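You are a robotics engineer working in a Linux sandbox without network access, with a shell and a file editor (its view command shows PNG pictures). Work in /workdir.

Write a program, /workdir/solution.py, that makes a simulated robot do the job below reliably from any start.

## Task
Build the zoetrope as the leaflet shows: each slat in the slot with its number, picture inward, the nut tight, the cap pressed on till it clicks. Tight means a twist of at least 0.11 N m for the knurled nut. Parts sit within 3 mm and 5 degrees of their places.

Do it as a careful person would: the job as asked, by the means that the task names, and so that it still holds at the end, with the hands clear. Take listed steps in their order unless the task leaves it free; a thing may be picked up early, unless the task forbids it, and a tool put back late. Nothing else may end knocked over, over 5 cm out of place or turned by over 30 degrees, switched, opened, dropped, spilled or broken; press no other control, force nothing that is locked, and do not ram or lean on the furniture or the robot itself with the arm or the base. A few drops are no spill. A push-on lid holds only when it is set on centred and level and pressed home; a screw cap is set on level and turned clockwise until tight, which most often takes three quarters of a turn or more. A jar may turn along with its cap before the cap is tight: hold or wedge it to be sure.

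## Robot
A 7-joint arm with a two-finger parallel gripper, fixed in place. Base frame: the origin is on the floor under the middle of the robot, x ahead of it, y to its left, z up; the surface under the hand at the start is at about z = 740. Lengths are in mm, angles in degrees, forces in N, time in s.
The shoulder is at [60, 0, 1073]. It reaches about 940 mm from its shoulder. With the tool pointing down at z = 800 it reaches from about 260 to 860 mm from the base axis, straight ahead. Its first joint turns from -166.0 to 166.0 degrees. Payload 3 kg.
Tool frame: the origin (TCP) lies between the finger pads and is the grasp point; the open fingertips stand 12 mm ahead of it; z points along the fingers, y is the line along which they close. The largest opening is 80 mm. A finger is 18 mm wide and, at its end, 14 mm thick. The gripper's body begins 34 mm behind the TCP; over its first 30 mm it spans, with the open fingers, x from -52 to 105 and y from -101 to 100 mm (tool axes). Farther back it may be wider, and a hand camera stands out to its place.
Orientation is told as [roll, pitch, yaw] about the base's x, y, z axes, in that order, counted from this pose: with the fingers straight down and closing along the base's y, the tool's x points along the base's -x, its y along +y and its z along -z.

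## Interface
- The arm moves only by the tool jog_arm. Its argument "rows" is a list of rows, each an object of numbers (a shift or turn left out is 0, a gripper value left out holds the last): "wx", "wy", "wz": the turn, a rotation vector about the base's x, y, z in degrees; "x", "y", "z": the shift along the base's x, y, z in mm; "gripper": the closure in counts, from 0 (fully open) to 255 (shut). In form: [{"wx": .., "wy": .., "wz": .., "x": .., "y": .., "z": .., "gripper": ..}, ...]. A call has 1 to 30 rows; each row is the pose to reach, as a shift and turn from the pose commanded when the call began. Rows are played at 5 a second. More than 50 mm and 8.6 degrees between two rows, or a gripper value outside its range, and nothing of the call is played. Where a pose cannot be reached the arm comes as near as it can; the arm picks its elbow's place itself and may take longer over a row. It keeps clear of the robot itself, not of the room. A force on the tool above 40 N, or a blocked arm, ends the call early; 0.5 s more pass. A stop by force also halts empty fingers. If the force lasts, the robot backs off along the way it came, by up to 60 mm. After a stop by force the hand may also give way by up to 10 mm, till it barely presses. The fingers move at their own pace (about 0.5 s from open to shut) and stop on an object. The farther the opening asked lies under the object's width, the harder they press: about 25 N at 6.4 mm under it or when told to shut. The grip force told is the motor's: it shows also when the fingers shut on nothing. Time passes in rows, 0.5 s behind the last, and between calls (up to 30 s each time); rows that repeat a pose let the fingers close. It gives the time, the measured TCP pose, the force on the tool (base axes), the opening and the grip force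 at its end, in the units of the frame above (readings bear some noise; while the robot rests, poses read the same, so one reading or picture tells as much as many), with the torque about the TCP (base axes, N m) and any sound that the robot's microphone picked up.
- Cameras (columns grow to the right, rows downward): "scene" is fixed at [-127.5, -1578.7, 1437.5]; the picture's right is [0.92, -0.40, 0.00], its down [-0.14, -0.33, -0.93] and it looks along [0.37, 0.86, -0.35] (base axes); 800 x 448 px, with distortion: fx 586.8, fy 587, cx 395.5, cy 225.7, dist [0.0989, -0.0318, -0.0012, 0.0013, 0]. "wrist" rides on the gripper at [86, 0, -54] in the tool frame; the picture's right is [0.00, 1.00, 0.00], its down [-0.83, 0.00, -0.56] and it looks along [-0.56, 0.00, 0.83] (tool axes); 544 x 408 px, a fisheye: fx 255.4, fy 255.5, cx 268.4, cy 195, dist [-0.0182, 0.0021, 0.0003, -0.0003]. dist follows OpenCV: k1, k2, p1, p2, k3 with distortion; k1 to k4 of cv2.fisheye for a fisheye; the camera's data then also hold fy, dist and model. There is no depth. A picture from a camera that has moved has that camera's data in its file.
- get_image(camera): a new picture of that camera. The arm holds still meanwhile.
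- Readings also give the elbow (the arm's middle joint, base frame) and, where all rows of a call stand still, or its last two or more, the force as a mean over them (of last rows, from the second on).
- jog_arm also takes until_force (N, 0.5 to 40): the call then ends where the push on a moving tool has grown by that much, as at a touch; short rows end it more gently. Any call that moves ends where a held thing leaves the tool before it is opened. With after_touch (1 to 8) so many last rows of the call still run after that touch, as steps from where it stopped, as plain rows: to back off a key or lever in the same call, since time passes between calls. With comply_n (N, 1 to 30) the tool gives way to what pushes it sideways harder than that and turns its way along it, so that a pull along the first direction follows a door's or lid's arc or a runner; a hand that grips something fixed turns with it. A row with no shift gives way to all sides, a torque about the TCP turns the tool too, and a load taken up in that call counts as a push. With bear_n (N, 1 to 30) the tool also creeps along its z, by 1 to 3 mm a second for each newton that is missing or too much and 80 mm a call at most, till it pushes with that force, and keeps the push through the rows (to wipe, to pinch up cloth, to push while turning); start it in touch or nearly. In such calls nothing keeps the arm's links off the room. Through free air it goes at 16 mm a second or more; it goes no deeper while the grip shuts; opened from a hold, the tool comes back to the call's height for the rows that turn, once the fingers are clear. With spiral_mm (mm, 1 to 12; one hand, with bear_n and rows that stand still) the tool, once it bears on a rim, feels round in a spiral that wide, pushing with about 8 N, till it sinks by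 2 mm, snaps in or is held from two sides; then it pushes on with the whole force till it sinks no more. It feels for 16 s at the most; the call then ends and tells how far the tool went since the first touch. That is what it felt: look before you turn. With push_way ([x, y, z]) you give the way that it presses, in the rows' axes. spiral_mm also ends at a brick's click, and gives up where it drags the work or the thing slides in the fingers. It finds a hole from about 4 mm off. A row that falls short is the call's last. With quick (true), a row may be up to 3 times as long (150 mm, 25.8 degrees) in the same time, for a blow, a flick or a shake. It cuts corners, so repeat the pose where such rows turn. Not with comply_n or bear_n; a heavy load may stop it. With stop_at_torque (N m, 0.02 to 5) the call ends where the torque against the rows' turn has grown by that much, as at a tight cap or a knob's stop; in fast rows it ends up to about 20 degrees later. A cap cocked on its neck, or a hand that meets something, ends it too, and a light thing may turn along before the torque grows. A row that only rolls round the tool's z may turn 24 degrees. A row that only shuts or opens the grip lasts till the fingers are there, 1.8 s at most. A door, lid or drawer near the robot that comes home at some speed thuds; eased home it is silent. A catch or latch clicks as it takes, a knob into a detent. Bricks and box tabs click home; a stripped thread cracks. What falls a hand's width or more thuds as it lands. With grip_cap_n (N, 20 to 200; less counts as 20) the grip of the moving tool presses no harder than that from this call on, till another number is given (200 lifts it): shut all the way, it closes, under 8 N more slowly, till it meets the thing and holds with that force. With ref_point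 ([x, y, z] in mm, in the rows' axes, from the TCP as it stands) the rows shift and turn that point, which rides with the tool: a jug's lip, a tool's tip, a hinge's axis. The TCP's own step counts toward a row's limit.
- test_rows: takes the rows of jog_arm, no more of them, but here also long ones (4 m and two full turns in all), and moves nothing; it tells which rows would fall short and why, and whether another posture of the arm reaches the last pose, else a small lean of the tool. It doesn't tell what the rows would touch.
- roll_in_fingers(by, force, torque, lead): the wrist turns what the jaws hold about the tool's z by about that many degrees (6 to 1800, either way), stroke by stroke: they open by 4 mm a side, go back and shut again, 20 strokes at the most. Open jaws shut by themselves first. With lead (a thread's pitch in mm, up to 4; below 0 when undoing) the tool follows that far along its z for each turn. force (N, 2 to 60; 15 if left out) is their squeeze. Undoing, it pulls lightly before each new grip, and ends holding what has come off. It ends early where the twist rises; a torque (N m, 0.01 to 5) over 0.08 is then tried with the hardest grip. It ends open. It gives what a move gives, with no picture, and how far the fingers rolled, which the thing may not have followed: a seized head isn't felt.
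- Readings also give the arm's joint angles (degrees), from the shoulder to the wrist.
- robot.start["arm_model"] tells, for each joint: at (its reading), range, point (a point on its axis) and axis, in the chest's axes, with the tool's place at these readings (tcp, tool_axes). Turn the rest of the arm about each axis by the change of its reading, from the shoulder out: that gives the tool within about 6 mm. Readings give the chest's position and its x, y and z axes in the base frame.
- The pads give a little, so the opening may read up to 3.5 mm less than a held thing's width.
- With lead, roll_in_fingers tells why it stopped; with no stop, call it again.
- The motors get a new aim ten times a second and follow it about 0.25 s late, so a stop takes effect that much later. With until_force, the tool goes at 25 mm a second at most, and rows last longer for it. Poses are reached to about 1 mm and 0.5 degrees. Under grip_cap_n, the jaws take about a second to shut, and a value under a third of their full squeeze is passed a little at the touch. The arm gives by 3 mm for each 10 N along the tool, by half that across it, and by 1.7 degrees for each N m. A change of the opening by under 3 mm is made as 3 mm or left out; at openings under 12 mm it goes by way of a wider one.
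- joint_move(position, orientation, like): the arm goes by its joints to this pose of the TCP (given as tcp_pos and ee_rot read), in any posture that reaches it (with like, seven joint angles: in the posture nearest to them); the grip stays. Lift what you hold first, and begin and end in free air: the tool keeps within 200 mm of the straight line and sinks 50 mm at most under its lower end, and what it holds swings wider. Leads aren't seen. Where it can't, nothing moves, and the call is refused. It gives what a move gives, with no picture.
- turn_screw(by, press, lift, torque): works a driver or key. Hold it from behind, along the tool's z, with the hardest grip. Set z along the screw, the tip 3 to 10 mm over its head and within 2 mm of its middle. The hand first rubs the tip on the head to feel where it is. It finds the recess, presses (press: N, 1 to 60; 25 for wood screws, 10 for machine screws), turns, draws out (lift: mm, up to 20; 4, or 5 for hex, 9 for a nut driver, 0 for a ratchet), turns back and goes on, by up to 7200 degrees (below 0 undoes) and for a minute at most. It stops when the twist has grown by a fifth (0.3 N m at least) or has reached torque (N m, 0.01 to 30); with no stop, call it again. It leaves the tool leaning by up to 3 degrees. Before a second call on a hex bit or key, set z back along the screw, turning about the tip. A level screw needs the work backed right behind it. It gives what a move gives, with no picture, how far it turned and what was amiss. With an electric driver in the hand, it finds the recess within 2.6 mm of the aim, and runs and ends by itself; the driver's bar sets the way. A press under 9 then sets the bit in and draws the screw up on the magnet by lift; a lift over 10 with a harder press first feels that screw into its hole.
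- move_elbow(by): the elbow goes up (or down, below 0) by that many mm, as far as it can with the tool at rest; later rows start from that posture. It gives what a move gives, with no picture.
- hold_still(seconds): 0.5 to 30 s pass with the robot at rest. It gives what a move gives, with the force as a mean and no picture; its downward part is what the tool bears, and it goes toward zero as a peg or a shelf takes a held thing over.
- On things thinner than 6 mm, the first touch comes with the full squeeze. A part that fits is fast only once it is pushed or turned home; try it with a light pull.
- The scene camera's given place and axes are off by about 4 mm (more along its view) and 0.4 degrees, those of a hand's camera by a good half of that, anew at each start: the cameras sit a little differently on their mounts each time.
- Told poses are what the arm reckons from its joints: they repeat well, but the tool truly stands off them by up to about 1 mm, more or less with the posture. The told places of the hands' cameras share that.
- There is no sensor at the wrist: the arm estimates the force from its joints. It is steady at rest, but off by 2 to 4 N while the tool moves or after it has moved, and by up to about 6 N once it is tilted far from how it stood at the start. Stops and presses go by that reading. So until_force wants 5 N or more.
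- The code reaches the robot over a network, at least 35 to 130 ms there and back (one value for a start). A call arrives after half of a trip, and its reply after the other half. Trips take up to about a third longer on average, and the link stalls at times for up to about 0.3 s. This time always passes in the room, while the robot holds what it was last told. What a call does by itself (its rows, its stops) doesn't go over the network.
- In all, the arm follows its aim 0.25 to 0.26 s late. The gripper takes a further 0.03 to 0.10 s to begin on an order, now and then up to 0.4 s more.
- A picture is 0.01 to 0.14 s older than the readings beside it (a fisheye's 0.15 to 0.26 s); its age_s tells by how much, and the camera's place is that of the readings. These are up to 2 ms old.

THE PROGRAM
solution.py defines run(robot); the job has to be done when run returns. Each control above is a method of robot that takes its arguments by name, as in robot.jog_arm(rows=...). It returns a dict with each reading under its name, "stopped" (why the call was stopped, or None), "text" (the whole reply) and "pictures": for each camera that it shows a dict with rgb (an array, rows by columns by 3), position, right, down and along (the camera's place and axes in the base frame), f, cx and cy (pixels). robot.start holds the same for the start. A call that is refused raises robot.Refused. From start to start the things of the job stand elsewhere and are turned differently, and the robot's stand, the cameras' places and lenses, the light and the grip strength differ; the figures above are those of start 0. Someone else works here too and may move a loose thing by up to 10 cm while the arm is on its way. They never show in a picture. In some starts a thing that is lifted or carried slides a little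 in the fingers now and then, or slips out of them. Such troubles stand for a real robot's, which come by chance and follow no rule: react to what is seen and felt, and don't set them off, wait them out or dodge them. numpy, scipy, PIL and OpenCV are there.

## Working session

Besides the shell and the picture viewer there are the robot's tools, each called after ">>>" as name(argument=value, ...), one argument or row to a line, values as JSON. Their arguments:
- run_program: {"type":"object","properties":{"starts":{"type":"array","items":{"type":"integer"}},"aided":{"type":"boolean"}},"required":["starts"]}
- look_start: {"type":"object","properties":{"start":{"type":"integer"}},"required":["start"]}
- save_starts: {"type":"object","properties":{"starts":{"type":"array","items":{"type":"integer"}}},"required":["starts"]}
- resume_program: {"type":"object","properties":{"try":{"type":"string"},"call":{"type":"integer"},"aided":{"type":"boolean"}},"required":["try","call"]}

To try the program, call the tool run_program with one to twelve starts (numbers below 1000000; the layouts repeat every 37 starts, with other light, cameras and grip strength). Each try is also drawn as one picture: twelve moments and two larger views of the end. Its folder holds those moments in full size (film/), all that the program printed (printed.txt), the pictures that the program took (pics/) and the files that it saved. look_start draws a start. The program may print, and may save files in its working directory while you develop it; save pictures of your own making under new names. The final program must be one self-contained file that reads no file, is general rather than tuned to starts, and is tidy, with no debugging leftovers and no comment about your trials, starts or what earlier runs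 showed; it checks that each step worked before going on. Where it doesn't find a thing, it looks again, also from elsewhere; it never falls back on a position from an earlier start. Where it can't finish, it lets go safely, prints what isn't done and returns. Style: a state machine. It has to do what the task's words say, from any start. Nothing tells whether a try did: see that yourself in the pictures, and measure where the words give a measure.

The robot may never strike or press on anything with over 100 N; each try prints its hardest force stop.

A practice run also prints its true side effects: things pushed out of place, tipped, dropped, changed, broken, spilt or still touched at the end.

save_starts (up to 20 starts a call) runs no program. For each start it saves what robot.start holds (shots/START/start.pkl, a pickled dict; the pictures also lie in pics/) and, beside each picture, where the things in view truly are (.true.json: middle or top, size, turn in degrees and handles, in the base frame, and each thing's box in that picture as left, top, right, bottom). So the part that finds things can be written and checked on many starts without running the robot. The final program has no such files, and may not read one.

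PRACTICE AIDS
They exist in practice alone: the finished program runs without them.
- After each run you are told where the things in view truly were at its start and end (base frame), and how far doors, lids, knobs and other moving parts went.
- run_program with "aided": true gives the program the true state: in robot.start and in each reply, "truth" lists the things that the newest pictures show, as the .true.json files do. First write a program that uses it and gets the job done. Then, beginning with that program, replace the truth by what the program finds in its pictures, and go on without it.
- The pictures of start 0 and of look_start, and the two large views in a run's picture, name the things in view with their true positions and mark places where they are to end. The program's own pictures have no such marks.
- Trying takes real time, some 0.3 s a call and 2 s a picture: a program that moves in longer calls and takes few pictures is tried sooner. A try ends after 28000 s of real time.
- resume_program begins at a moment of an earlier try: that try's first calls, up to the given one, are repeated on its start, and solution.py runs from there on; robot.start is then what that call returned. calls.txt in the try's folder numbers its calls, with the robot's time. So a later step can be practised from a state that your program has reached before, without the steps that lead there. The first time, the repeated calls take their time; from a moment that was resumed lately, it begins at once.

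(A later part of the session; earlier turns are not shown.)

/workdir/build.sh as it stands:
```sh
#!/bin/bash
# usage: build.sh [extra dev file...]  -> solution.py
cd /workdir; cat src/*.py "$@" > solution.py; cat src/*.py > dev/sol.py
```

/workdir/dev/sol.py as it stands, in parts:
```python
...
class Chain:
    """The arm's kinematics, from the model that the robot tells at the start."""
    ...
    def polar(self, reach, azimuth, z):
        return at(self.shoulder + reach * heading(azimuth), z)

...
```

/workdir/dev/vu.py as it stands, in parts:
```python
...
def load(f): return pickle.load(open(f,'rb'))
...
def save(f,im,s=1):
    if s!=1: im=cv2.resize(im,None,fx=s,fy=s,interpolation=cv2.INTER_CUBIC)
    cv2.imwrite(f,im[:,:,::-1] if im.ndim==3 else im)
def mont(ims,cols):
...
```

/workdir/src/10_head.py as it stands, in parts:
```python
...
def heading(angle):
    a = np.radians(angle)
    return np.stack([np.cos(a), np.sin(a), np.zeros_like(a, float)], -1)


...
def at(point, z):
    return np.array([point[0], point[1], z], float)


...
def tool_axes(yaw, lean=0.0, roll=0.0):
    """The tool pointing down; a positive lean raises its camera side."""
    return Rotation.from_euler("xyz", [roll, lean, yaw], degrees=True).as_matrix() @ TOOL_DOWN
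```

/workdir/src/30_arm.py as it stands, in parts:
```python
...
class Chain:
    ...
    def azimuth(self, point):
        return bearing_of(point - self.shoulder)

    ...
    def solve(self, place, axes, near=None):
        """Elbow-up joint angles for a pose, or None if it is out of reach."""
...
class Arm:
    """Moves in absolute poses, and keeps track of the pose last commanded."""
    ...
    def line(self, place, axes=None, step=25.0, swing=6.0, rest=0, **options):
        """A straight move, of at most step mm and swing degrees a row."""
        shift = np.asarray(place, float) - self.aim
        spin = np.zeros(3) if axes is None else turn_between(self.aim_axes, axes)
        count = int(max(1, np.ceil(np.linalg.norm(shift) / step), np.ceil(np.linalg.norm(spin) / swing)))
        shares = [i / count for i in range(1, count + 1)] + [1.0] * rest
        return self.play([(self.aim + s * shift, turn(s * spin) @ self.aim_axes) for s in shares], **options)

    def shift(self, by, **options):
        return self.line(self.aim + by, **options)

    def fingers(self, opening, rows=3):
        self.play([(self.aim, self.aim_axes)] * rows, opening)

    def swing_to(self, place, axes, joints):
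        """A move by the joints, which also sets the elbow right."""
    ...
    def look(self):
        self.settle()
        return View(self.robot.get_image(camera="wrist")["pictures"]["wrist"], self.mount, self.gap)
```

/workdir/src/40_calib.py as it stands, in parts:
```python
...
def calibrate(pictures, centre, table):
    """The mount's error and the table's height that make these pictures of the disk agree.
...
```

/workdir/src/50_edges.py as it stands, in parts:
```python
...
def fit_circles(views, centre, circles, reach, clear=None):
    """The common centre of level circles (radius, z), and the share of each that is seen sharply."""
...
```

```bash
cd /workdir && cat src/40_calib.py src/50_edges.py; cat dev/vu.py; cat dev/e3.py; cat dev/base.py
```

```text
# ---------------------------------------------------------------- camera calibration

def match_patches(views, centre, z, half, search, ring):
    """Pairs of pixels that show the same mark on a level ring round the centre."""
    grid = level_grid(centre, z, half, 1.0)
    radius = np.hypot(grid[..., 0] - centre[0], grid[..., 1] - centre[1])
    patch, margin = 12, 13 + search
    usable = (radius > ring[0]) & (radius < ring[1])
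    usable &= np.pad(np.ones(np.array(radius.shape) - 2 * margin, bool), margin)
    plans, seen = [], []
    for view in views:
        plan, shown = view.sample(grid, np.log(view.rgb.mean(2) + 8))
        shown &= np.linalg.norm(grid - view.origin, axis=-1) < 1.7 * (view.origin[2] - z)
        plans.append(blur(plan, 1.2) - blur(plan, 5))
        seen.append(usable & (cv2.erode(shown.astype(np.uint8), np.ones((25, 25))) > 0))
    pairs = []
    for a, plan in enumerate(plans):
        corners = cv2.goodFeaturesToTrack(plan, 80, 0.002, 14, mask=seen[a].astype(np.uint8), blockSize=7)
        for u, v in [] if corners is None else corners[:, 0].astype(int):
            mark = plan[v - patch:v + patch + 1, u - patch:u + patch + 1]
            for b in (b for b in range(a + 1, len(plans)) if seen[b][v, u]):
                wide = patch + search
                fit = cv2.matchTemplate(plans[b][v - wide:v + wide + 1, u - wide:u + wide + 1], mark,
                                        cv2.TM_CCOEFF_NORMED)
                _, best, _, (j, i) = cv2.minMaxLoc(fit)
                if best < 0.75 or min(i, j) == 0 or max(i, j) == 2 * search:
                    continue
                n = fit[i - 1:i + 2, j - 1:j + 2]
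                mixed = (n[2, 2] + n[0, 0] - n[2, 0] - n[0, 2]) / 4
                curve = np.array([[n[2, 1] + n[0, 1] - 2 * best, mixed], [mixed, n[1, 2] + n[1, 0] - 2 * best]])
                if np.linalg.eigvalsh(-curve)[0] < 0.02:
                    continue
                peak = np.array([i, j]) - search - np.linalg.solve(curve, [n[2, 1] - n[0, 1], n[1, 2] - n[1, 0]]) / 2
                pairs.append((a, b, z, *views[a].pixels(grid[v, u]), *views[b].pixels(grid[v, u] + [*peak, 0])))
    return pairs


def calibrate(pictures, centre, table):
    """The mount's error and the table's height that make these pictures of the disk agree.

    Also tells the median disagreement that is left, in mm.
    """
    unknown = np.zeros(9)
    spread = np.array([30, 30, 30, 3, 3, 3, 30, 10, 10.0])
    for search, scale in ((13, 1.0), (4, 0.3)):
        views = [View(picture, unknown) for picture in pictures]
        level = table + unknown[6]
        pairs = np.array(match_patches(views, centre, level + DISK_FLOOR, 100, search, (35, 68))
                         + match_patches(views, centre, level, 230, search, (125, 260)))
        if len(pairs) < 100:
            return np.zeros(6), table, np.inf
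        heights = pairs[:, 2] - level

        def spots(x, which, pixels):
            normal = np.array([x[7] / 1000, x[8] / 1000, 1])
            found = np.empty((len(pairs), 2))
            for k, picture in enumerate(pictures):
                view, mine = View(picture, x), which == k
                rays = view.rays(pixels[mine])
                depth = ((at(centre, table + x[6]) - view.origin) @ normal + heights[mine]) / (rays @ normal)
                found[mine] = (view.origin + rays * depth[:, None])[:, :2]
            return found

        def misfit(x):
            gaps = spots(x, pairs[:, 0], pairs[:, 3:5]) - spots(x, pairs[:, 1], pairs[:, 5:7])
            return np.r_[gaps.ravel(), x / spread]

        result = least_squares(misfit, unknown, loss="cauchy", f_scale=scale)
        unknown = result.x
    return unknown[:6], table + unknown[6], float(np.median(np.abs(result.fun)))


# ---------------------------------------------------------------- fitting outlines

def edge_offsets(view, points, normals, reach, lines=False):
    """How far along its normal each point's sharpest edge (or dark line) lies, and how sharp it is."""
    distance = np.linalg.norm(points - view.origin, axis=1).mean()
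    step = distance / view.focal[0] / 3
    ticks = np.arange(-round(reach / step) - 5, round(reach / step) + 6) * step
    along = np.cross(normals, points - view.origin)
    along *= 3 * step / np.linalg.norm(along, axis=1, keepdims=True)
    line = points[:, None] + ticks[:, None] * normals[:, None]
    colours, shown = view.sample(line)
    colours = (colours + view.sample(line + along[:, None])[0] + view.sample(line - along[:, None])[0]) / 3
    if lines:
        bright = np.log(cv2.GaussianBlur(colours.max(2), (0, 0), 1.5, sigmaY=1e-3) + 10)
        sharp = (bright[:, 8:] + bright[:, :-8]) / 2 - bright[:, 4:-4]
    else:
        colours = cv2.GaussianBlur(colours, (0, 0), 1.5, sigmaY=1e-3)
        change = np.linalg.norm(colours[:, 5:-3] - colours[:, 3:-5], axis=2)
        sharp = change / (np.linalg.norm(colours, axis=2).mean(1, keepdims=True) + 10)
    peak = sharp[:, 1:-1].argmax(1) + 1
    before, top, after = (sharp[np.arange(len(peak)), peak + k] for k in (-1, 0, 1))
    bend = np.minimum(before + after - 2 * top, -1e-9)
    offsets = ticks[4:-4][peak] + step * np.clip((before - after) / (2 * bend), -1, 1)
    found = shown.all(1) & (top >= before) & (top >= after)
    return offsets, np.where(found, top, 0.0), shown.all(1)


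def robust_solve(slopes, values, weights, scale, prior):
    """Weighted least squares that lets go of outliers; prior holds each unknown's spread."""
    answer = np.zeros(slopes.shape[1])
    for width in (4, 2, 1, 1, 1):
        w = weights / (1 + ((values - slopes @ answer) / (width * scale)) ** 2) ** 2
        answer = np.linalg.solve((slopes.T * w) @ slopes + np.diag((scale / np.array(prior)) ** 2),
                                 (slopes.T * w) @ values)
    return answer, values - slopes @ answer


def fit_circles(views, centre, circles, reach, clear=None):
    """The common centre of level circles (radius, z), and the share of each that is seen sharply."""
    centre = np.array(centre[:2], float)
    grown = np.zeros(len(circles))
    for reach in (reach, max(reach / 2, 1.0), 1.0):
        slopes, values, weights, owners, visible = [], [], [], [], []
        for view in views:
            for k, (radius, z) in enumerate(circles):
                normals = heading(np.linspace(0, 360, int(np.clip(4 * radius, 24, 120)), endpoint=False))
                points = at(centre, z) + (radius + grown[k]) * normals
                offsets, sharp, shown = edge_offsets(view, points, normals, min(reach, 0.7 * radius))
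                if clear is not None:
                    shown &= clear(view, points)
                slopes.append(np.c_[normals[:, :2], np.tile(np.eye(len(circles))[k], (len(points), 1))])
                values.append(offsets + grown[k])
                weights.append(np.clip(sharp / 0.08, 0, 1) ** 2 * shown)
                owners.append(np.full(len(points), k))
                visible.append(shown)
        slopes, values, weights, owners, visible = map(np.concatenate, (slopes, values, weights, owners, visible))
        answer, left = robust_solve(slopes, values, weights, reach / 4, [20, 20] + [0.15] * len(circles))
        centre, grown = centre + answer[:2], answer[2:]
    good = (weights > 0.1) & (abs(left) < 0.6)
    return centre, [good[owners == k].sum() / max(visible[owners == k].sum(), 12) for k in range(len(circles))], grown


import pickle,cv2,numpy as np
def load(f): return pickle.load(open(f,'rb'))
def Kof(p): return np.array([[p['f'],0,p['cx']],[0,p['fy'],p['cy']],[0,0,1.]])
def proj(p,X):
    X=np.asarray(X,float); d=X-p['position']
    x=d@p['right'];y=d@p['down'];z=d@p['along']
    r=np.hypot(x,y)+1e-9; th=np.arctan2(r,z); k=p['dist']
    td=th*(1+k[0]*th**2+k[1]*th**4+k[2]*th**6+k[3]*th**8)
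    return np.stack([p['cx']+p['f']*td*x/r,p['cy']+p['fy']*td*y/r],-1)
def ray(p,uv):
    uv=np.asarray(uv,float); x=(uv[...,0]-p['cx'])/p['f']; y=(uv[...,1]-p['cy'])/p['fy']
    td=np.hypot(x,y)+1e-12; th=td.copy(); k=p['dist']
    for _ in range(6): th=td/(1+k[0]*th**2+k[1]*th**4+k[2]*th**6+k[3]*th**8)
    s=np.sin(th)/td
    return (x*s)[...,None]*p['right']+(y*s)[...,None]*p['down']+np.cos(th)[...,None]*p['along']
def onz(p,uv,z):
    d=ray(p,uv); return p['position']+d*((z-p['position'][2])/d[...,2])[...,None]
def plane(p,o,u,v,W,H,interp=cv2.INTER_CUBIC):
    j,i=np.meshgrid(np.arange(W),np.arange(H))
    X=np.asarray(o,float)+j[...,None]*np.asarray(u,float)+i[...,None]*np.asarray(v,float)
    m=proj(p,X).astype(np.float32)
    return cv2.remap(p['rgb'],m[...,0],m[...,1],interp)
def pin(p,f=700,W=1400,H=1000,flip=True):
    s=-1 if flip else 1
    o=p['position']+p['along']*f-s*p['right']*W/2-s*p['down']*H/2
    return plane(p,o,s*p['right'],s*p['down'],W,H)
def save(f,im,s=1):
    if s!=1: im=cv2.resize(im,None,fx=s,fy=s,interpolation=cv2.INTER_CUBIC)
    cv2.imwrite(f,im[:,:,::-1] if im.ndim==3 else im)
def mont(ims,cols):
    h=max(i.shape[0] for i in ims); w=max(i.shape[1] for i in ims)
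    rows=(len(ims)+cols-1)//cols
    M=np.zeros((rows*h,cols*w,3),np.uint8)
    for i,im in enumerate(ims):
        if im.ndim==2: im=np.dstack([im]*3)
        M[i//cols*h:i//cols*h+im.shape[0],i%cols*w:i%cols*w+im.shape[1]]=im
    return M
def polar_go(a,r,az,z,yaw,pitch=0,roll=0):
    p0=a.p; R0_=a.R
    r0=np.hypot(p0[0]-60,p0[1]); az0=np.degrees(np.arctan2(p0[1],p0[0]-60))
    y0=a.last['ee_rot'][2]
    while y0-az0>215: y0-=360
    while y0-az0<-145: y0+=360
    pi0=a.last['ee_rot'][1]; ro0=a.last['ee_rot'][0]
    n=int(np.ceil(max(1,(abs(np.radians(az-az0))*max(r,r0)+abs(r-r0)+abs(z-p0[2]))/45,(abs(yaw-y0)+abs(pitch-pi0)+abs(roll-ro0))/8)))
    P=[]
    for i in range(1,n+1):
        f=i/n; A=np.radians(az0+(az-az0)*f); rr=r0+(r-r0)*f
        P.append((np.array([60+rr*np.cos(A),rr*np.sin(A),p0[2]+(z-p0[2])*f]),rot_of([ro0+(roll-ro0)*f,pi0+(pitch-pi0)*f,y0+(yaw-y0)*f])))
    while P:
        Q=P[:18]; P=P[18:]
        if not P: Q=Q+[Q[-1]]*2
        rows=[]
        for p,R in Q:
            d=p-a.p; w=Rot.from_matrix(R@a.R.T).as_rotvec(degrees=True)
            rows.append(dict(zip(['x','y','z','wx','wy','wz'],map(float,[*d,*w]))))
        a.jog(rows)
def run(robot):
    a=Arm(robot)
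    disk=[t for t in robot.start['truth'] if 'disk' in t['name']][0]['centre']
    a.go([a.p[0],a.p[1],1060])
    for i,az in enumerate([95,60,25,-10,-45]):
        polar_go(a,400,az,1060,az); a.pic('s%d'%i)
    for i,az in enumerate([-50,-21,8,37,66,95]):
        polar_go(a,660,az,1060,az,20); a.pic('s%d'%(i+5))
    r=np.hypot(disk[0]-60,disk[1]); az=np.degrees(np.arctan2(disk[1],disk[0]-60))
    polar_go(a,r,az,1000,az)
    for i,(dy,z,pi) in enumerate([(-90,990,0),(-90,900,0),(0,900,0),(90,900,0),(180,900,0),(90,990,0),(0,930,25),(0,930,-20)]):
        polar_go(a,r+pi*3,az,z,az+dy,pi); a.pic('c%d'%i)
        if i in(1,4): print(a.last['joint angles'])
import numpy as np, cv2, pickle, os
from scipy.spatial.transform import Rotation as Rot
R0=np.diag([-1.,1.,-1.])
def rot_of(rpy): return Rot.from_euler('xyz',rpy,degrees=True).as_matrix()@R0
class Arm:
    def __init__(s,robot):
        s.r=robot; s.last=robot.start; s.n=0; s.log=[]
    @property
    def p(s): return np.array(s.last['tcp_pos'],float)
    @property
    def R(s): return rot_of(s.last['ee_rot'])
    def jog(s,rows,**k):
        s.last=s.r.jog_arm(rows=rows,**k); return s.last
    def go(s,p,rpy=None,grip=None,step=45,hold=0,**k):
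        p=np.array(p,float); R=s.R if rpy is None else rot_of(rpy)
        d=p-s.p; w=Rot.from_matrix(R@s.R.T).as_rotvec(degrees=True)
        n=int(max(1,np.ceil(np.linalg.norm(d)/step),np.ceil(np.linalg.norm(w)/8)))
        rows=[]
        for i in list(range(1,n+1))+[n]*hold:
            f=i/n
            r=dict(x=d[0]*f,y=d[1]*f,z=d[2]*f,wx=w[0]*f,wy=w[1]*f,wz=w[2]*f)
            if grip is not None: r['gripper']=grip
            rows.append({a:float(b) for a,b in r.items()})
        return s.jog(rows,**k)
    def pic(s,name,cam='wrist'):
        o=s.r.get_image(camera=cam)
        pc=o['pictures'][cam]
        pickle.dump(dict(pic=pc,truth=o.get('truth'),p=s.p,R=s.R,gap=s.last['finger_gap']),open(name+'.pkl','wb'))
        return pc
    def show(s,tag=''):
        l=s.last
        print(tag,'t',l['t'],'p',l['tcp_pos'],'r',l['ee_rot'],'F',l['wrist_force'],'M',l['moment'],'gap',l['finger_gap'],l['grasp_force'],'stop',l['stopped'])
```

View /workdir/start0/pics/000_wrist.png

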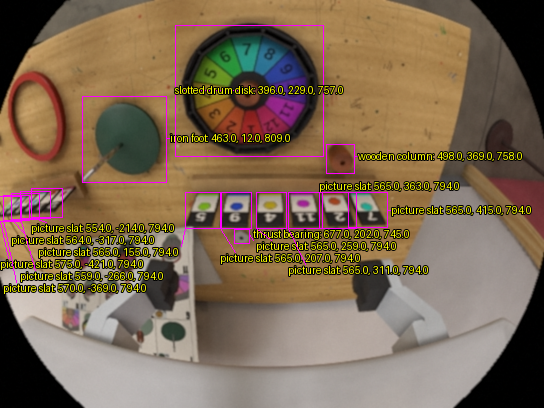

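```bash
cd /workdir && ls runs runs/005_start0 tmp | head -150; python3 -c "
import json
for f in ['shots/0/pics/000_wrist.true.json']:
    import glob
    print(glob.glob('shots/0/*'),glob.glob('shots/0/pics/*'))
import pickle
T=pickle.load(open('data/T.pkl','rb'))
print(type(T)); 
t=T[0]
print(t if not isinstance(t,dict) else '\n'.join(str((k,v)) for k,v in t.items()))
"; nproc; free -g
```

```text
runs:
002_start1
004_start0
005_start0
006_start0
006_start1
006_start2
006_start24
007_start10
007_start11
007_start12
007_start13
007_start3
007_start4
007_start5
007_start6
007_start7
007_start8
007_start9
008_start14
008_start15
008_start16
008_start17
008_start18
008_start19
008_start20
008_start21
008_start22
008_start23
008_start25
009_start26
009_start27
009_start28
009_start29
009_start30
009_start31
009_start32
009_start33
009_start34
009_start35
009_start36
010_start4
011_start0
012_start0

runs/005_start0:
bear0.pkl
calls.txt
cap0.pkl
col0.pkl
collar0.pkl
disk0.pkl
disk1.pkl
disk2.pkl
film
film.png
foot0.pkl
foot1.pkl
foot2.pkl
g100.pkl
g200.pkl
g255.pkl
hoop0.pkl
hoop1.pkl
nut0.pkl
nut1.pkl
pics
printed.txt
slat0.pkl
slat1.pkl
slat2.pkl
slat3.pkl
slat4.pkl
solution.py

tmp:
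a.png
b.png
c.png
l0.png
l1.png
l2.png
l3.png
m0.npy
m_scene_0.png
m_scene_12.png
m_wrist_0.png
m_wrist_12.png
v1.png
x0.npy
['shots/0/start.pkl', 'shots/0/pics'] ['shots/0/pics/000_wrist.true.json', 'shots/0/pics/000_scene.png', 'shots/0/pics/000_wrist.json', 'shots/0/pics/000_scene.json', 'shots/0/pics/000_scene.true.json', 'shots/0/pics/000_wrist.png']
<class 'dict'>
('iron foot', [{'name': 'iron foot', 'centre': [463.0, 12.0, 809.0], 'size': [134.0, 134.0, 137.0], 'yaw': 15.0, 'tilt': 0, 'foot_top_z': [740.0, 877.0]}])
('wooden column', [{'name': 'wooden column', 'centre': [498.0, 369.0, 758.0], 'size': [36.0, 36.0, 36.0], 'yaw': -89.0, 'tilt': 0, 'foot_top_z': [740.0, 776.0]}])
('thrust bearing', [{'name': 'thrust bearing', 'centre': [677.0, 202.0, 745.0], 'size': [30.0, 30.0, 10.0], 'yaw': 76.0, 'tilt': 0, 'foot_top_z': [740.0, 750.0]}])
('slotted drum disk', [{'name': 'slotted drum disk', 'centre': [396.0, 229.0, 757.0], 'size': [201.0, 201.0, 34.0], 'yaw': -88.0, 'tilt': 0, 'foot_top_z': [740.0, 774.0]}])
('nylon collar', [{'name': 'nylon collar', 'centre': [635.0, -464.0, 744.0], 'size': [24.0, 24.0, 9.0], 'yaw': -85.0, 'tilt': 0, 'foot_top_z': [740.0, 749.0]}])
('picture slat', [{'name': 'picture slat', 'centre': [554.0, -214.0, 794.0], 'size': [41.0, 5.0, 96.0], 'yaw': -84.0, 'tilt': 0, 'foot_top_z': [746.0, 842.0]}, {'name': 'picture slat', 'centre': [565.0, 363.0, 794.0], 'size': [41.0, 5.0, 96.0], 'yaw': -90.0, 'tilt': 0, 'foot_top_z': [746.0, 842.0]}, {'name': 'picture slat', 'centre': [564.0, -317.0, 794.0], 'size': [41.0, 5.0, 96.0], 'yaw': -84.0, 'tilt': 0, 'foot_top_z': [746.0, 842.0]}, {'name': 'picture slat', 'centre': [565.0, 259.0, 794.0], 'size': [41.0, 5.0, 96.0], 'yaw': -90.0, 'tilt': 0, 'foot_top_z': [746.0, 842.0]}, {'name': 'picture slat', 'centre':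 [565.0, 155.0, 794.0], 'size': [41.0, 5.0, 96.0], 'yaw': -90.0, 'tilt': 0, 'foot_top_z': [746.0, 842.0]}, {'name': 'picture slat', 'centre': [575.0, -421.0, 794.0], 'size': [41.0, 5.0, 96.0], 'yaw': -84.0, 'tilt': 0, 'foot_top_z': [746.0, 842.0]}, {'name': 'picture slat', 'centre': [565.0, 415.0, 794.0], 'size': [41.0, 5.0, 96.0], 'yaw': -90.0, 'tilt': 0, 'foot_top_z': [746.0, 842.0]}, {'name': 'picture slat', 'centre': [559.0, -266.0, 794.0], 'size': [41.0, 5.0, 96.0], 'yaw': -84.0, 'tilt': 0, 'foot_top_z': [746.0, 842.0]}, {'name': 'picture slat', 'centre': [565.0, 207.0, 794.0], 'size': [41.0, 5.0, 96.0], 'yaw': -90.0, 'tilt': 0, 'foot_top_z': [746.0, 842.0]}, {'name': 'picture slat', 'centre': [570.0, -369.0, 794.0], 'size': [41.0, 5.0, 96.0], 'yaw': -84.0, 'tilt': 0, 'foot_top_z': [746.0, 842.0]}, {'name': 'picture slat', 'centre': [565.0, 311.0, 794.0], 'size': [41.0, 5.0, 96.0], 'yaw': -90.0, 'tilt': 0, 'foot_top_z': [746.0, 842.0]}])
2
               total        used        free      shared  buff/cache   available
Mem:               3           0           3           0           0           3
Swap:              0           0           0
```

```bash
cd /workdir && cat > dev/xlib.py <<'EOF'

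import pickle, os, time
def keep(arm, name):
    v = arm.look()
    pickle.dump(dict(pic=v.picture, p=arm.place, R=arm.axes, gap=arm.gap, mount=arm.mount), open(name + '.pkl', 'wb'))
    return v
def show(arm, tag=''):
    l = arm.reply
    print(tag, 't', l['t'], 'p', l['tcp_pos'], 'r', l['ee_rot'], 'F', l['wrist_force'], 'M', l['moment'], 'gap', l['finger_gap'], l['grasp_force'], 'stop', l['stopped'], [ln for ln in l['text'].split('\n') if 'sound' in ln or 'heard' in ln])
def goto(arm, place, axes, high=1000):
    place = np.array(place, float)
    if arm.place[2] < high - 1:
        arm.line(at(arm.aim, high), step=45)
    top = at(place, max(high, place[2]))
    q = arm.chain.solve(top, axes)
    assert q is not None, 'no ik'
    assert arm.swing_to(top, axes, q), arm.reply['text']
    if place[2] < top[2] - 0.5:
        arm.line(place, step=40)
def view_pose(target, yaw, lean, dist):
    R = tool_axes(yaw, lean)
    along = R @ np.array([-0.56, 0, 0.83])
    return np.array(target, float) - dist * along - R @ np.array([86, 0, -54.]), R
EOF
cat > dev/x1.py <<'EOF'
def run(robot):
    arm = Arm(robot)
    disk = np.array([396, 229, 740.])
    az = arm.chain.azimuth(disk)
    pics = []
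    poses = [(-90, 990, 0, (0, 0)), (-90, 900, 0, (30, -30)), (0, 900, 0, (0, 50)), (0, 930, 25, (75, -40)), (0, 930, -20, (-60, 0)), (90, 900, 0, (-30, -30)), (90, 990, 0, (0, 60)), (180, 900, 0, (0, 0))]
    for i, (dy, z, lean, off) in enumerate(poses):
        p = at(disk + off[0] * heading(az) + off[1] * heading(az + 90), z)
        R = tool_axes(az + dy, lean)
        q = arm.chain.solve(p, R)
        print(i, q)
        if i == 0: goto(arm, p, R)
        else: print(arm.swing_to(p, R, q))
        pics.append(keep(arm, 'c%d' % i).picture)
    t0 = time.time()
    mount, table, res = calibrate(pics, disk, 740.0)
    print('mount', mount.round(2), table, res, time.time() - t0)
    arm.mount = mount
    np.save('/workdir/tmp/m0b.npy', np.r_[mount, table])
    foot = np.array([463, 12, 740.])
    for i, (yaw, lean, z) in enumerate([(180, 28, 930), (180, 0, 930), (90, 0, 930), (0, 0, 930), (0, 28, 930), (180, 28, 900)]):
        goto(arm, at(foot, z), tool_axes(yaw, lean), 930)
        v = keep(arm, 'f%d' % i)
        print('foot', fit_circles([v], foot, [(67, table + 8.3)], 4))
    col = np.array([498, 369, 740.])
    for i, (yaw, lean, z) in enumerate([(180, 28, 900), (180, 28, 830), (180, 28, 800)]):
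        if i == 0: goto(arm, at(col, z), tool_axes(yaw, lean), 960)
        else: arm.line(at(col, z))
        v = keep(arm, 'k%d' % i)
        print('col', fit_circles([v], col, [(18, table + 36), (4.2, table + 36)], 3))
    show(arm)
    print(arm.reply['text'])
EOF
./build.sh dev/xlib.py dev/x1.py; python3 -c "import numpy as np; print(np.load('/workdir/tmp/m0.npy'))"
```

```text
[ 2.08272139 -0.39714446 -2.05709797 -0.27311767 -0.08063451  0.02886046]
```

>>> run_program(
  starts=[0],
  aided=true,
)

```text
start 0: the program crashed; ended at 14 s after 13 calls; force stops 0; side effects: none; picture: runs/013_start0/film.png
truly, at the start (base frame, mm): iron foot middle [463.0, 12.0, 809.0], turned 15.0 degrees; wooden column middle [498.0, 369.0, 758.0], turned -89.0 degrees; thrust bearing middle [677.0, 202.0, 745.0], turned 76.0 degrees; slotted drum disk middle [396.0, 229.0, 757.0], turned -88.0 degrees; nylon collar middle [635.0, -464.0, 744.0], turned -85.0 degrees; picture slat middle [554.0, -214.0, 794.0], turned -84.0 degrees; picture slat middle [565.0, 363.0, 794.0], turned -90.0 degrees; picture slat middle [564.0, -317.0, 794.0], turned -84.0 degrees; picture slat middle [565.0, 259.0, 794.0], turned -90.0 degrees; picture slat middle [565.0, 155.0, 794.0], turned -90.0 degrees; picture slat middle [575.0, -421.0, 794.0], turned -84.0 degrees; picture slat middle [565.0, 415.0, 794.0], turned -90.0 degrees; picture slat middle [559.0, -266.0, 794.0], turned -84.0 degrees; picture slat middle [565.0, 207.0, 794.0], turned -90.0 degrees; picture slat middle [570.0, -369.0, 794.0], turned -84.0 degrees; picture slat middle [565.0, 311.0, 794.0], turned -90.0 degrees
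truly, at the end (base frame, mm): iron foot middle [463.0, 12.0, 809.0], turned 15.0 degrees; wooden column middle [498.0, 369.0, 758.0], turned -89.0 degrees; thrust bearing middle [677.0, 202.0, 745.0], turned 76.0 degrees; slotted drum disk middle [396.0, 229.0, 757.0], turned -88.0 degrees; nylon collar middle [635.0, -464.0, 744.0], turned -85.0 degrees; picture slat middle [554.0, -214.0, 794.0], turned -84.0 degrees; picture slat middle [565.0, 363.0, 794.0], turned -90.0 degrees; picture slat middle [564.0, -317.0, 794.0], turned -84.0 degrees; picture slat middle [565.0, 259.0, 794.0], turned -90.0 degrees; picture slat middle [565.0, 155.0, 794.0], turned -90.0 degrees; picture slat middle [575.0, -421.0, 794.0], turned -84.0 degrees; picture slat middle [565.0, 415.0, 794.0], turned -90.0 degrees; picture slat middle [559.0, -266.0, 794.0], turned -84.0 degrees; picture slat middle [565.0, 207.0, 794.0], turned -90.0 degrees; picture slat middle [570.0, -369.0, 794.0], turned -84.0 degrees; picture slat middle [565.0, 311.0, 794.0], turned -90.0 degrees
0 [ 3.42921907e+01 -1.77642140e+01  4.09764832e-06  1.50860353e+02
  4.32071016e-04  4.69062566e+01  9.00108947e+01]
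1 [ 3.03627979e+01 -8.49332923e-01  4.97101268e-05  1.49114694e+02
 -3.91395368e-03  3.17366313e+01  8.60862679e+01]
True
2 [ 4.12947604e+01 -4.98194047e+00  6.67524144e-05  1.54259088e+02
 -3.27531343e-03  3.07243943e+01  7.01806135e+00]
True
3 [ 3.01785076e+01  1.38954097e+01  1.26595628e-04  1.19727363e+02
 -1.83318168e+00  7.13321981e+01 -3.13448367e+00]
True
4 None
Traceback (most recent call last):
  File "solution.py", line 442, in run
    else: print(arm.swing_to(p, R, q))
                ~~~~~~~~~~~~^^^^^^^^^
  File "solution.py", line 259, in swing_to
    orientation=[float(v) for v in angles], like=[float(v) for v in joints])
                                                                    ^^^^^^
TypeError: 'NoneType' object is not iterable
```

```bash
cd /workdir && sed -i 's/(0, 930, -20, (-60, 0)), //; s/(180, 900, 0, (0, 0))\]/(180, 900, 0, (0, 0)), (180, 930, 20, (-30, 0))]/' dev/x1.py && ./build.sh dev/xlib.py dev/x1.py && cat >> src/10_head.py <<'EOF'
EOF
sed -i 's/^import pickle, os, time/import pickle, os, time\nnp.set_printoptions(precision=2, suppress=True, linewidth=170)/' dev/xlib.py; ./build.sh dev/xlib.py dev/x1.py
```

```text
(no output)
```

>>> run_program(
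  starts=[0],
  aided=true,
)

```text
start 0: the program crashed; ended at 24 s after 22 calls; force stops 0; side effects: none; picture: runs/014_start0/film.png
truly, at the start (base frame, mm): iron foot middle [463.0, 12.0, 809.0], turned 15.0 degrees; wooden column middle [498.0, 369.0, 758.0], turned -89.0 degrees; thrust bearing middle [677.0, 202.0, 745.0], turned 76.0 degrees; slotted drum disk middle [396.0, 229.0, 757.0], turned -88.0 degrees; nylon collar middle [635.0, -464.0, 744.0], turned -85.0 degrees; picture slat middle [554.0, -214.0, 794.0], turned -84.0 degrees; picture slat middle [565.0, 363.0, 794.0], turned -90.0 degrees; picture slat middle [564.0, -317.0, 794.0], turned -84.0 degrees; picture slat middle [565.0, 259.0, 794.0], turned -90.0 degrees; picture slat middle [565.0, 155.0, 794.0], turned -90.0 degrees; picture slat middle [575.0, -421.0, 794.0], turned -84.0 degrees; picture slat middle [565.0, 415.0, 794.0], turned -90.0 degrees; picture slat middle [559.0, -266.0, 794.0], turned -84.0 degrees; picture slat middle [565.0, 207.0, 794.0], turned -90.0 degrees; picture slat middle [570.0, -369.0, 794.0], turned -84.0 degrees; picture slat middle [565.0, 311.0, 794.0], turned -90.0 degrees
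truly, at the end (base frame, mm): iron foot middle [463.0, 12.0, 809.0], turned 15.0 degrees; wooden column middle [498.0, 369.0, 758.0], turned -89.0 degrees; thrust bearing middle [677.0, 202.0, 745.0], turned 76.0 degrees; slotted drum disk middle [396.0, 229.0, 757.0], turned -88.0 degrees; nylon collar middle [635.0, -464.0, 744.0], turned -85.0 degrees; picture slat middle [554.0, -214.0, 794.0], turned -84.0 degrees; picture slat middle [565.0, 363.0, 794.0], turned -90.0 degrees; picture slat middle [564.0, -317.0, 794.0], turned -84.0 degrees; picture slat middle [565.0, 259.0, 794.0], turned -90.0 degrees; picture slat middle [565.0, 155.0, 794.0], turned -90.0 degrees; picture slat middle [575.0, -421.0, 794.0], turned -84.0 degrees; picture slat middle [565.0, 415.0, 794.0], turned -90.0 degrees; picture slat middle [559.0, -266.0, 794.0], turned -84.0 degrees; picture slat middle [565.0, 207.0, 794.0], turned -90.0 degrees; picture slat middle [570.0, -369.0, 794.0], turned -84.0 degrees; picture slat middle [565.0, 311.0, 794.0], turned -90.0 degrees
0 [ 34.29 -17.76   0.   150.86   0.    46.91  90.01]
1 [ 30.36  -0.85   0.   149.11  -0.    31.74  86.09]
True
2 [ 41.29  -4.98   0.   154.26  -0.    30.72   7.02]
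True
3 [ 30.18  13.9    0.   119.73  -1.83  71.33  -3.13]
True
4 [ 29.72  -9.93  -0.   159.97  -0.    29.96 -94.56]
True
5 [ 42.66 -16.99   0.   150.12   0.    46.87 -81.62]
True
6 [  34.27   -5.42    0.    154.79   -0.     30.64 -180.  ]
True
7 None
Traceback (most recent call last):
  File "solution.py", line 443, in run
    else: print(arm.swing_to(p, R, q))
                ~~~~~~~~~~~~^^^^^^^^^
  File "solution.py", line 259, in swing_to
    orientation=[float(v) for v in angles], like=[float(v) for v in joints])
                                                                    ^^^^^^
TypeError: 'NoneType' object is not iterable
```

```bash
cd /workdir && python3 - <<'EOF'
import pickle,numpy as np,sys
sys.path.insert(0,'dev')
from sol import *
st=pickle.load(open('shots/0/start.pkl','rb'))
ch=Chain(st); print(ch.limits)
for lean in (0,15,28):
  for dy in (0,45,90,135,180,-45,-90):
    for z in (765,900,1000):
        ok=[r for r in range(150,950,10) if ch.solve(ch.polar(r,0,z),tool_axes(dy,lean)) is not None]
        print(lean,dy,z,(ok[0],ok[-1]) if ok else None,end=' | ')
    print()
T=pickle.load(open('data/T.pkl','rb'))
for n in ['iron foot','slotted drum disk','wooden column','thrust bearing','nylon collar']:
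    print(n,sorted(int(np.hypot(T[k][n][0]['centre'][0]-60,T[k][n][0]['centre'][1])) for k in T if n in T[k]))
EOF
```

```text
[[-164.  164.]
 [ -99.   99.]
 [-164.  164.]
 [   6.  174.]
 [-164.  164.]
 [ -33.  179.]
 [-209.  119.]]
0 0 765 (310, 790) | 0 0 900 (330, 800) | 0 0 1000 (290, 790) | 
0 45 765 (310, 790) | 0 45 900 (330, 800) | 0 45 1000 (290, 790) | 
0 90 765 (310, 790) | 0 90 900 (330, 800) | 0 90 1000 (290, 790) | 
0 135 765 (310, 790) | 0 135 900 (330, 800) | 0 135 1000 (290, 790) | 
0 180 765 (310, 790) | 0 180 900 (330, 800) | 0 180 1000 (290, 790) | 
0 -45 765 (310, 790) | 0 -45 900 (330, 800) | 0 -45 1000 (290, 790) | 
0 -90 765 (310, 790) | 0 -90 900 (330, 800) | 0 -90 1000 (290, 790) | 
15 0 765 (260, 740) | 15 0 900 (270, 740) | 15 0 1000 (220, 730) | 
15 45 765 (250, 750) | 15 45 900 (280, 760) | 15 45 1000 (240, 750) | 
15 90 765 (220, 790) | 15 90 900 (320, 800) | 15 90 1000 (280, 790) | 
15 135 765 (200, 830) | 15 135 900 (350, 840) | 15 135 1000 (330, 830) | 
15 180 765 (340, 840) | 15 180 900 (380, 850) | 15 180 1000 (350, 840) | 
15 -45 765 (250, 750) | 15 -45 900 (280, 760) | 15 -45 1000 (240, 750) | 
15 -90 765 (220, 790) | 15 -90 900 (320, 800) | 15 -90 1000 (280, 790) | 
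28 0 765 (210, 690) | 28 0 900 (220, 690) | 28 0 1000 (170, 680) | 
28 45 765 (210, 720) | 28 45 900 (240, 720) | 28 45 1000 (190, 710) | 
28 90 765 (230, 780) | 28 90 900 (300, 790) | 28 90 1000 (270, 780) | 
28 135 765 (240, 850) | 28 135 900 (350, 860) | 28 135 1000 (360, 860) | 
28 180 765 (500, 870) | 28 180 900 (410, 890) | 28 180 1000 (400, 880) | 
28 -45 765 (210, 720) | 28 -45 900 (240, 720) | 28 -45 1000 (190, 710) | 
28 -90 765 (230, 780) | 28 -90 900 (300, 790) | 28 -90 1000 (270, 780) | 
iron foot [322, 337, 354, 372, 403, 406, 422, 430, 433, 436, 436, 440, 442, 444, 449, 450, 464, 466, 475, 482, 484, 500, 508, 516, 517, 524, 526, 530, 560, 565, 565, 566, 567, 589, 593, 684, 703]
slotted drum disk [337, 352, 355, 367, 370, 392, 406, 421, 422, 432, 446, 452, 453, 455, 493, 497, 503, 511, 512, 523, 526, 527, 532, 534, 540, 543, 546, 554, 559, 570, 570, 576, 582, 585, 601, 607, 613]
wooden column [437, 460, 496, 539, 555, 572, 576, 610, 623, 625, 626, 628, 638, 639, 642, 645, 645, 649, 659, 661, 666, 668, 681, 682, 691, 702, 703, 732, 753, 754, 758, 762, 776, 789, 793, 869, 881]
thrust bearing [380, 402, 405, 428, 480, 481, 490, 514, 523, 535, 537, 552, 554, 565, 605, 623, 632, 646, 647, 649, 665, 669, 669, 692, 719, 726, 734, 757, 772, 784, 795, 809, 815, 828, 839, 842, 855]
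nylon collar [379, 406, 464, 492, 510, 543, 546, 553, 553, 575, 586, 596, 606, 606, 607, 611, 615, 615, 626, 629, 631, 654, 654, 656, 674, 674, 681, 684, 714, 714, 717, 738, 770, 785, 803, 828, 835]
```

```bash
cd /workdir && python3 - <<'EOF'
s=open('dev/x1.py').read()
s=s.replace("        print(i, q)\n","        if q is None: continue\n")
s=s.replace("(180, 930, 20, (-30, 0))","(90, 930, 22, (0, 60))")
s=s.replace("[(180, 28, 930), (180, 0, 930), (90, 0, 930), (0, 0, 930), (0, 28, 930), (180, 28, 900)]","[(180, 0, 930), (90, 0, 930), (0, 0, 930), (0, 28, 930), (90, 28, 930), (-90, 28, 930)]")
open('dev/x1.py','w').write(s)
EOF
./build.sh dev/xlib.py dev/x1.py
```

```text
(no output)
```

>>> run_program(
  starts=[0],
  aided=true,
)

```text
start 0: the program ran to its end; ended at 68 s after 54 calls; force stops 0; side effects: none; picture: runs/015_start0/film.png
truly, at the start (base frame, mm): iron foot middle [463.0, 12.0, 809.0], turned 15.0 degrees; wooden column middle [498.0, 369.0, 758.0], turned -89.0 degrees; thrust bearing middle [677.0, 202.0, 745.0], turned 76.0 degrees; slotted drum disk middle [396.0, 229.0, 757.0], turned -88.0 degrees; nylon collar middle [635.0, -464.0, 744.0], turned -85.0 degrees; picture slat middle [554.0, -214.0, 794.0], turned -84.0 degrees; picture slat middle [565.0, 363.0, 794.0], turned -90.0 degrees; picture slat middle [564.0, -317.0, 794.0], turned -84.0 degrees; picture slat middle [565.0, 259.0, 794.0], turned -90.0 degrees; picture slat middle [565.0, 155.0, 794.0], turned -90.0 degrees; picture slat middle [575.0, -421.0, 794.0], turned -84.0 degrees; picture slat middle [565.0, 415.0, 794.0], turned -90.0 degrees; picture slat middle [559.0, -266.0, 794.0], turned -84.0 degrees; picture slat middle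 [565.0, 207.0, 794.0], turned -90.0 degrees; picture slat middle [570.0, -369.0, 794.0], turned -84.0 degrees; picture slat middle [565.0, 311.0, 794.0], turned -90.0 degrees
truly, at the end (base frame, mm): iron foot middle [463.0, 12.0, 809.0], turned 15.0 degrees; wooden column middle [498.0, 369.0, 758.0], turned -89.0 degrees; thrust bearing middle [677.0, 202.0, 745.0], turned 76.0 degrees; slotted drum disk middle [396.0, 229.0, 757.0], turned -88.0 degrees; nylon collar middle [635.0, -464.0, 744.0], turned -85.0 degrees; picture slat middle [554.0, -214.0, 794.0], turned -84.0 degrees; picture slat middle [565.0, 363.0, 794.0], turned -90.0 degrees; picture slat middle [564.0, -317.0, 794.0], turned -84.0 degrees; picture slat middle [565.0, 259.0, 794.0], turned -90.0 degrees; picture slat middle [565.0, 155.0, 794.0], turned -90.0 degrees; picture slat middle [575.0, -421.0, 794.0], turned -84.0 degrees; picture slat middle [565.0, 415.0, 794.0], turned -90.0 degrees; picture slat middle [559.0, -266.0, 794.0], turned -84.0 degrees; picture slat middle [565.0, 207.0, 794.0], turned -90.0 degrees; picture slat middle [570.0, -369.0, 794.0], turned -84.0 degrees; picture slat middle [565.0, 311.0, 794.0], turned -90.0 degrees
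True
True
True
True
True
True
True
mount [ 2.21 -0.42 -2.44 -0.29 -0.15  0.17] 738.7475783628294 0.20919342041838718 2.8084044456481934
foot (array([461.92,  12.34]), [np.float64(0.9583333333333334)], array([0.12]))
foot (array([461.99,  12.5 ]), [np.float64(0.95)], array([0.13]))
foot (array([462.38,  12.51]), [np.float64(0.9083333333333333)], array([0.15]))
foot (array([462.21,  12.26]), [np.float64(0.9583333333333334)], array([0.15]))
foot (array([462.42,  12.35]), [np.float64(0.9833333333333333)], array([0.14]))
foot (array([462.18,  12.02]), [np.float64(0.9666666666666667)], array([0.15]))
col (array([498.28, 369.39]), [np.float64(0.8194444444444444), np.float64(0.4583333333333333)], array([-0.03,  0.03]))
col (array([498.1 , 369.18]), [np.float64(0.75), np.float64(0.4583333333333333)], array([-0.13, -0.01]))
col (array([497.79, 369.42]), [np.float64(0.7222222222222222), np.float64(0.5)], array([-0.31, -0.01]))
 t 68.3 p [497.4, 368.8, 800.2] r [-0.2, 27.8, 179.8] F [-0.4, 1.0, -1.0] M [-0.31, -0.21, -0.1] gap 80.1 0.1 stop None []
t: 68.3
tcp_pos: [497.4, 368.8, 800.2]
ee_rot: [-0.2, 27.8, 179.8]
wrist_force: [-0.4, 1.0, -1.0]
mean force: [-0.41, 1.05, -0.98]
moment: [-0.31, -0.21, -0.1]
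finger_gap: 80.1
grasp_force: 0.1
joint angles: [45.2, 29.5, -7.8, 125.0, -75.3, 13.7, -68.4]
elbow: [228.2, 153.1, 1307.8]
chest position: [-0.2, -0.1, 1073.0]
chest axes: [[1.0, 0.0, 0.0], [0.0, 1.0, 0.0], [0.0, 0.0, 1.0]]
```

```bash
cd /workdir && tail -5 runs/015_start0/calls.txt && cat >> dev/xlib.py <<'EOF'
def resumed(robot, start=0, mount='/workdir/tmp/m0b.npy'):
    st = pickle.load(open('/workdir/shots/%d/start.pkl' % start, 'rb'))
    if 'arm_model' not in robot.start:
        robot.start = dict(robot.hold_still(seconds=0.5), arm_model=st['arm_model'])
    arm = Arm(robot)
    m = np.load(mount)
    arm.mount = m[:6]
    return arm, m[6]
def truth(robot, names):
    o = robot.get_image(camera='wrist')
    for t in o.get('truth', []):
        if any(n in t['name'] for n in names): print('   TRUE', t)
EOF
cat > dev/x2.py <<'EOF'
def run(robot):
    arm, table = resumed(robot)
    col = np.array([498.0, 369.3, 0])
    R = tool_axes(180, 28)
    arm.line(at(col, 800), R)
    arm.fingers(56)
    arm.line(at(col, table + 24), step=15, rest=2)
    show(arm, 'down')
    arm.fingers(0, 4)
    show(arm, 'shut')
    keep(arm, 'h0')
    arm.line(at(col, 800), step=15)
    keep(arm, 'h1'); show(arm, 'up')
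    foot = np.array([462.2, 12.3, 0])
    goto(arm, at(foot, 877 + 24 + 12), tool_axes(90, 28), 960)
    keep(arm, 'h2'); show(arm, 'over')
    for k in range(12):
        arm.shift([0, 0, -10], step=3, until_force=6)
        show(arm, 'd%d' % k)
        if k in (0, 1, 3, 6): keep(arm, 'd%d' % k)
        if arm.reply['stopped']: break
    keep(arm, 'h3'); show(arm)
    truth(robot, ['column', 'foot'])
EOF
./build.sh dev/xlib.py dev/x2.py
```

```text
50 66.0 s hold_still
51 66.2 s get_image
52 67.2 s jog_arm
53 68.3 s hold_still
54 68.4 s get_image
```

>>> resume_program(
  try="runs/015_start0",
  call=53,
  aided=true,
)

```text
start 0: the program ran to its end; ended at 101 s after 33 calls; force stops 0; side effects: zoetrope column is still touched; zoetrope foot is still touched; picture: runs/016_start0/film.png
truly, at the start (base frame, mm): iron foot middle [463.0, 12.0, 809.0], turned 15.0 degrees; wooden column middle [498.0, 369.0, 758.0], turned -89.0 degrees; thrust bearing middle [677.0, 202.0, 745.0], turned 76.0 degrees; slotted drum disk middle [396.0, 229.0, 757.0], turned -88.0 degrees; nylon collar middle [635.0, -464.0, 744.0], turned -85.0 degrees; picture slat middle [554.0, -214.0, 794.0], turned -84.0 degrees; picture slat middle [565.0, 363.0, 794.0], turned -90.0 degrees; picture slat middle [564.0, -317.0, 794.0], turned -84.0 degrees; picture slat middle [565.0, 259.0, 794.0], turned -90.0 degrees; picture slat middle [565.0, 155.0, 794.0], turned -90.0 degrees; picture slat middle [575.0, -421.0, 794.0], turned -84.0 degrees; picture slat middle [565.0, 415.0, 794.0], turned -90.0 degrees; picture slat middle [559.0, -266.0, 794.0], turned -84.0 degrees; picture slat middle [565.0, 207.0, 794.0], turned -90.0 degrees; picture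 slat middle [570.0, -369.0, 794.0], turned -84.0 degrees; picture slat middle [565.0, 311.0, 794.0], turned -90.0 degrees
truly, at the end (base frame, mm): iron foot middle [463.0, 12.0, 809.0], turned 15.0 degrees; wooden column middle [462.0, 12.0, 834.0], turned -180.0 degrees; thrust bearing middle [677.0, 202.0, 745.0], turned 76.0 degrees; slotted drum disk middle [396.0, 229.0, 757.0], turned -88.0 degrees; nylon collar middle [635.0, -464.0, 744.0], turned -85.0 degrees; picture slat middle [554.0, -214.0, 794.0], turned -84.0 degrees; picture slat middle [564.0, -317.0, 794.0], turned -84.0 degrees; picture slat middle [565.0, 259.0, 794.0], turned -90.0 degrees; picture slat middle [565.0, 155.0, 794.0], turned -90.0 degrees; picture slat middle [575.0, -421.0, 794.0], turned -84.0 degrees; picture slat middle [559.0, -266.0, 794.0], turned -84.0 degrees; picture slat middle [570.0, -369.0, 794.0], turned -84.0 degrees; picture slat middle [548.0, -162.0, 794.0], turned -84.0 degrees; rim hoop middle [384.0, -223.0, 747.0], turned -6.0 degrees; knurled nut middle [401.0, -428.0, 747.0], turned 81.0 degrees; spindle cap middle [366.0, -538.0, 749.0], turned -173.0 degrees
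down t 72.1 p [498.3, 369.3, 762.5] r [0.0, 28.3, -179.6] F [-0.5, 0.2, -0.2] M [-0.29, -0.15, -0.01] gap 55.9 0.0 stop None []
shut t 73.7 p [498.4, 369.3, 762.6] r [0.0, 28.3, -179.6] F [-0.4, -0.1, -0.7] M [-0.31, -0.22, 0.03] gap 35.9 24.6 stop None []
up t 77.3 p [498.5, 368.8, 799.9] r [0.0, 28.3, -179.6] F [-0.4, 0.4, -0.7] M [-0.1, -0.13, 0.01] gap 35.9 24.9 stop None []
over t 82.9 p [462.4, 12.8, 912.9] r [0.0, 28.1, 90.0] F [-1.2, -0.5, -1.8] M [-0.07, -0.1, 0.07] gap 35.9 25.3 stop None []
d0 t 84.4 p [462.2, 12.3, 903.4] r [0.0, 28.1, 90.0] F [-0.9, -0.2, -1.0] M [-0.11, -0.33, 0.12] gap 35.9 25.5 stop None []
d1 t 87.1 p [462.2, 12.3, 893.3] r [0.0, 28.1, 90.0] F [-1.5, -0.9, -0.6] M [0.0, -0.23, -0.15] gap 35.9 24.8 stop None []
d2 t 89.7 p [462.2, 12.3, 883.1] r [0.0, 28.1, 90.0] F [-0.8, 0.3, -1.9] M [-0.14, -0.29, -0.17] gap 35.9 24.9 stop None []
d3 t 91.1 p [462.4, 11.9, 873.6] r [0.0, 28.2, 90.0] F [-0.5, -1.6, 1.2] M [-0.04, -0.39, 0.06] gap 35.9 25.0 stop None []
d4 t 93.7 p [462.4, 11.7, 862.4] r [0.0, 28.1, 90.0] F [-1.1, -0.6, -1.1] M [-0.15, -0.25, 0.01] gap 35.9 24.9 stop None []
d5 t 95.2 p [462.4, 11.9, 853.3] r [-0.1, 28.1, 89.9] F [2.6, -3.0, 1.1] M [0.13, -0.12, 0.14] gap 35.9 25.1 stop None []
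d6 t 96.5 p [462.5, 11.7, 843.1] r [0.0, 28.1, 90.0] F [-0.2, -0.2, -0.7] M [0.07, 0.06, 0.03] gap 35.9 24.7 stop None []
d7 t 99.2 p [462.8, 11.9, 838.2] r [0.0, 28.2, 90.0] F [-2.0, 0.3, -0.3] M [-0.13, -0.15, 0.05] gap 35.9 25.2 stop stopped in row 4: the force on the tool changed by as much as was asked; the commanded pose now lies on the row's line, as far along as the tool got []
 t 100.3 p [462.6, 11.9, 838.4] r [0.0, 28.2, 90.0] F [0.2, -2.6, -0.9] M [-0.14, -0.21, 0.03] gap 35.9 24.8 stop None []
   TRUE {'name': 'iron foot', 'centre': [463.0, 12.0, 809.0], 'size': [134.0, 134.0, 137.0], 'yaw': 15.0, 'tilt': 0, 'foot_top_z': [740.0, 877.0]}
   TRUE {'name': 'wooden column', 'centre': [462.0, 12.0, 834.0], 'size': [36.0, 36.0, 36.0], 'yaw': -180.0, 'tilt': 0, 'foot_top_z': [816.0, 852.0]}
```

```bash
cd /workdir && cat > dev/pm.py <<'EOF'
import sys; sys.path.insert(0,'/workdir/dev')
from vu import *
# usage: pm.py run cols scale names...
run=sys.argv[1]; cols=int(sys.argv[2]); s=float(sys.argv[3])
import glob
run=glob.glob('/workdir/runs/%s_*'%run)[0] if '/' not in run else run
ims=[]
for n in sys.argv[4:]:
    im=load('%s/%s.pkl'%(run,n))['pic']['rgb'].copy()
    im=cv2.resize(im,None,fx=s,fy=s,interpolation=cv2.INTER_CUBIC)
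    cv2.putText(im,n,(5,20),0,0.7,(255,255,0),2)
    ims.append(im)
save('/workdir/tmp/a.png',mont(ims,cols))
EOF
python3 dev/pm.py 016 3 1.0 h0 h1 h2 d0 d3 h3
```

```text
(no output)
```

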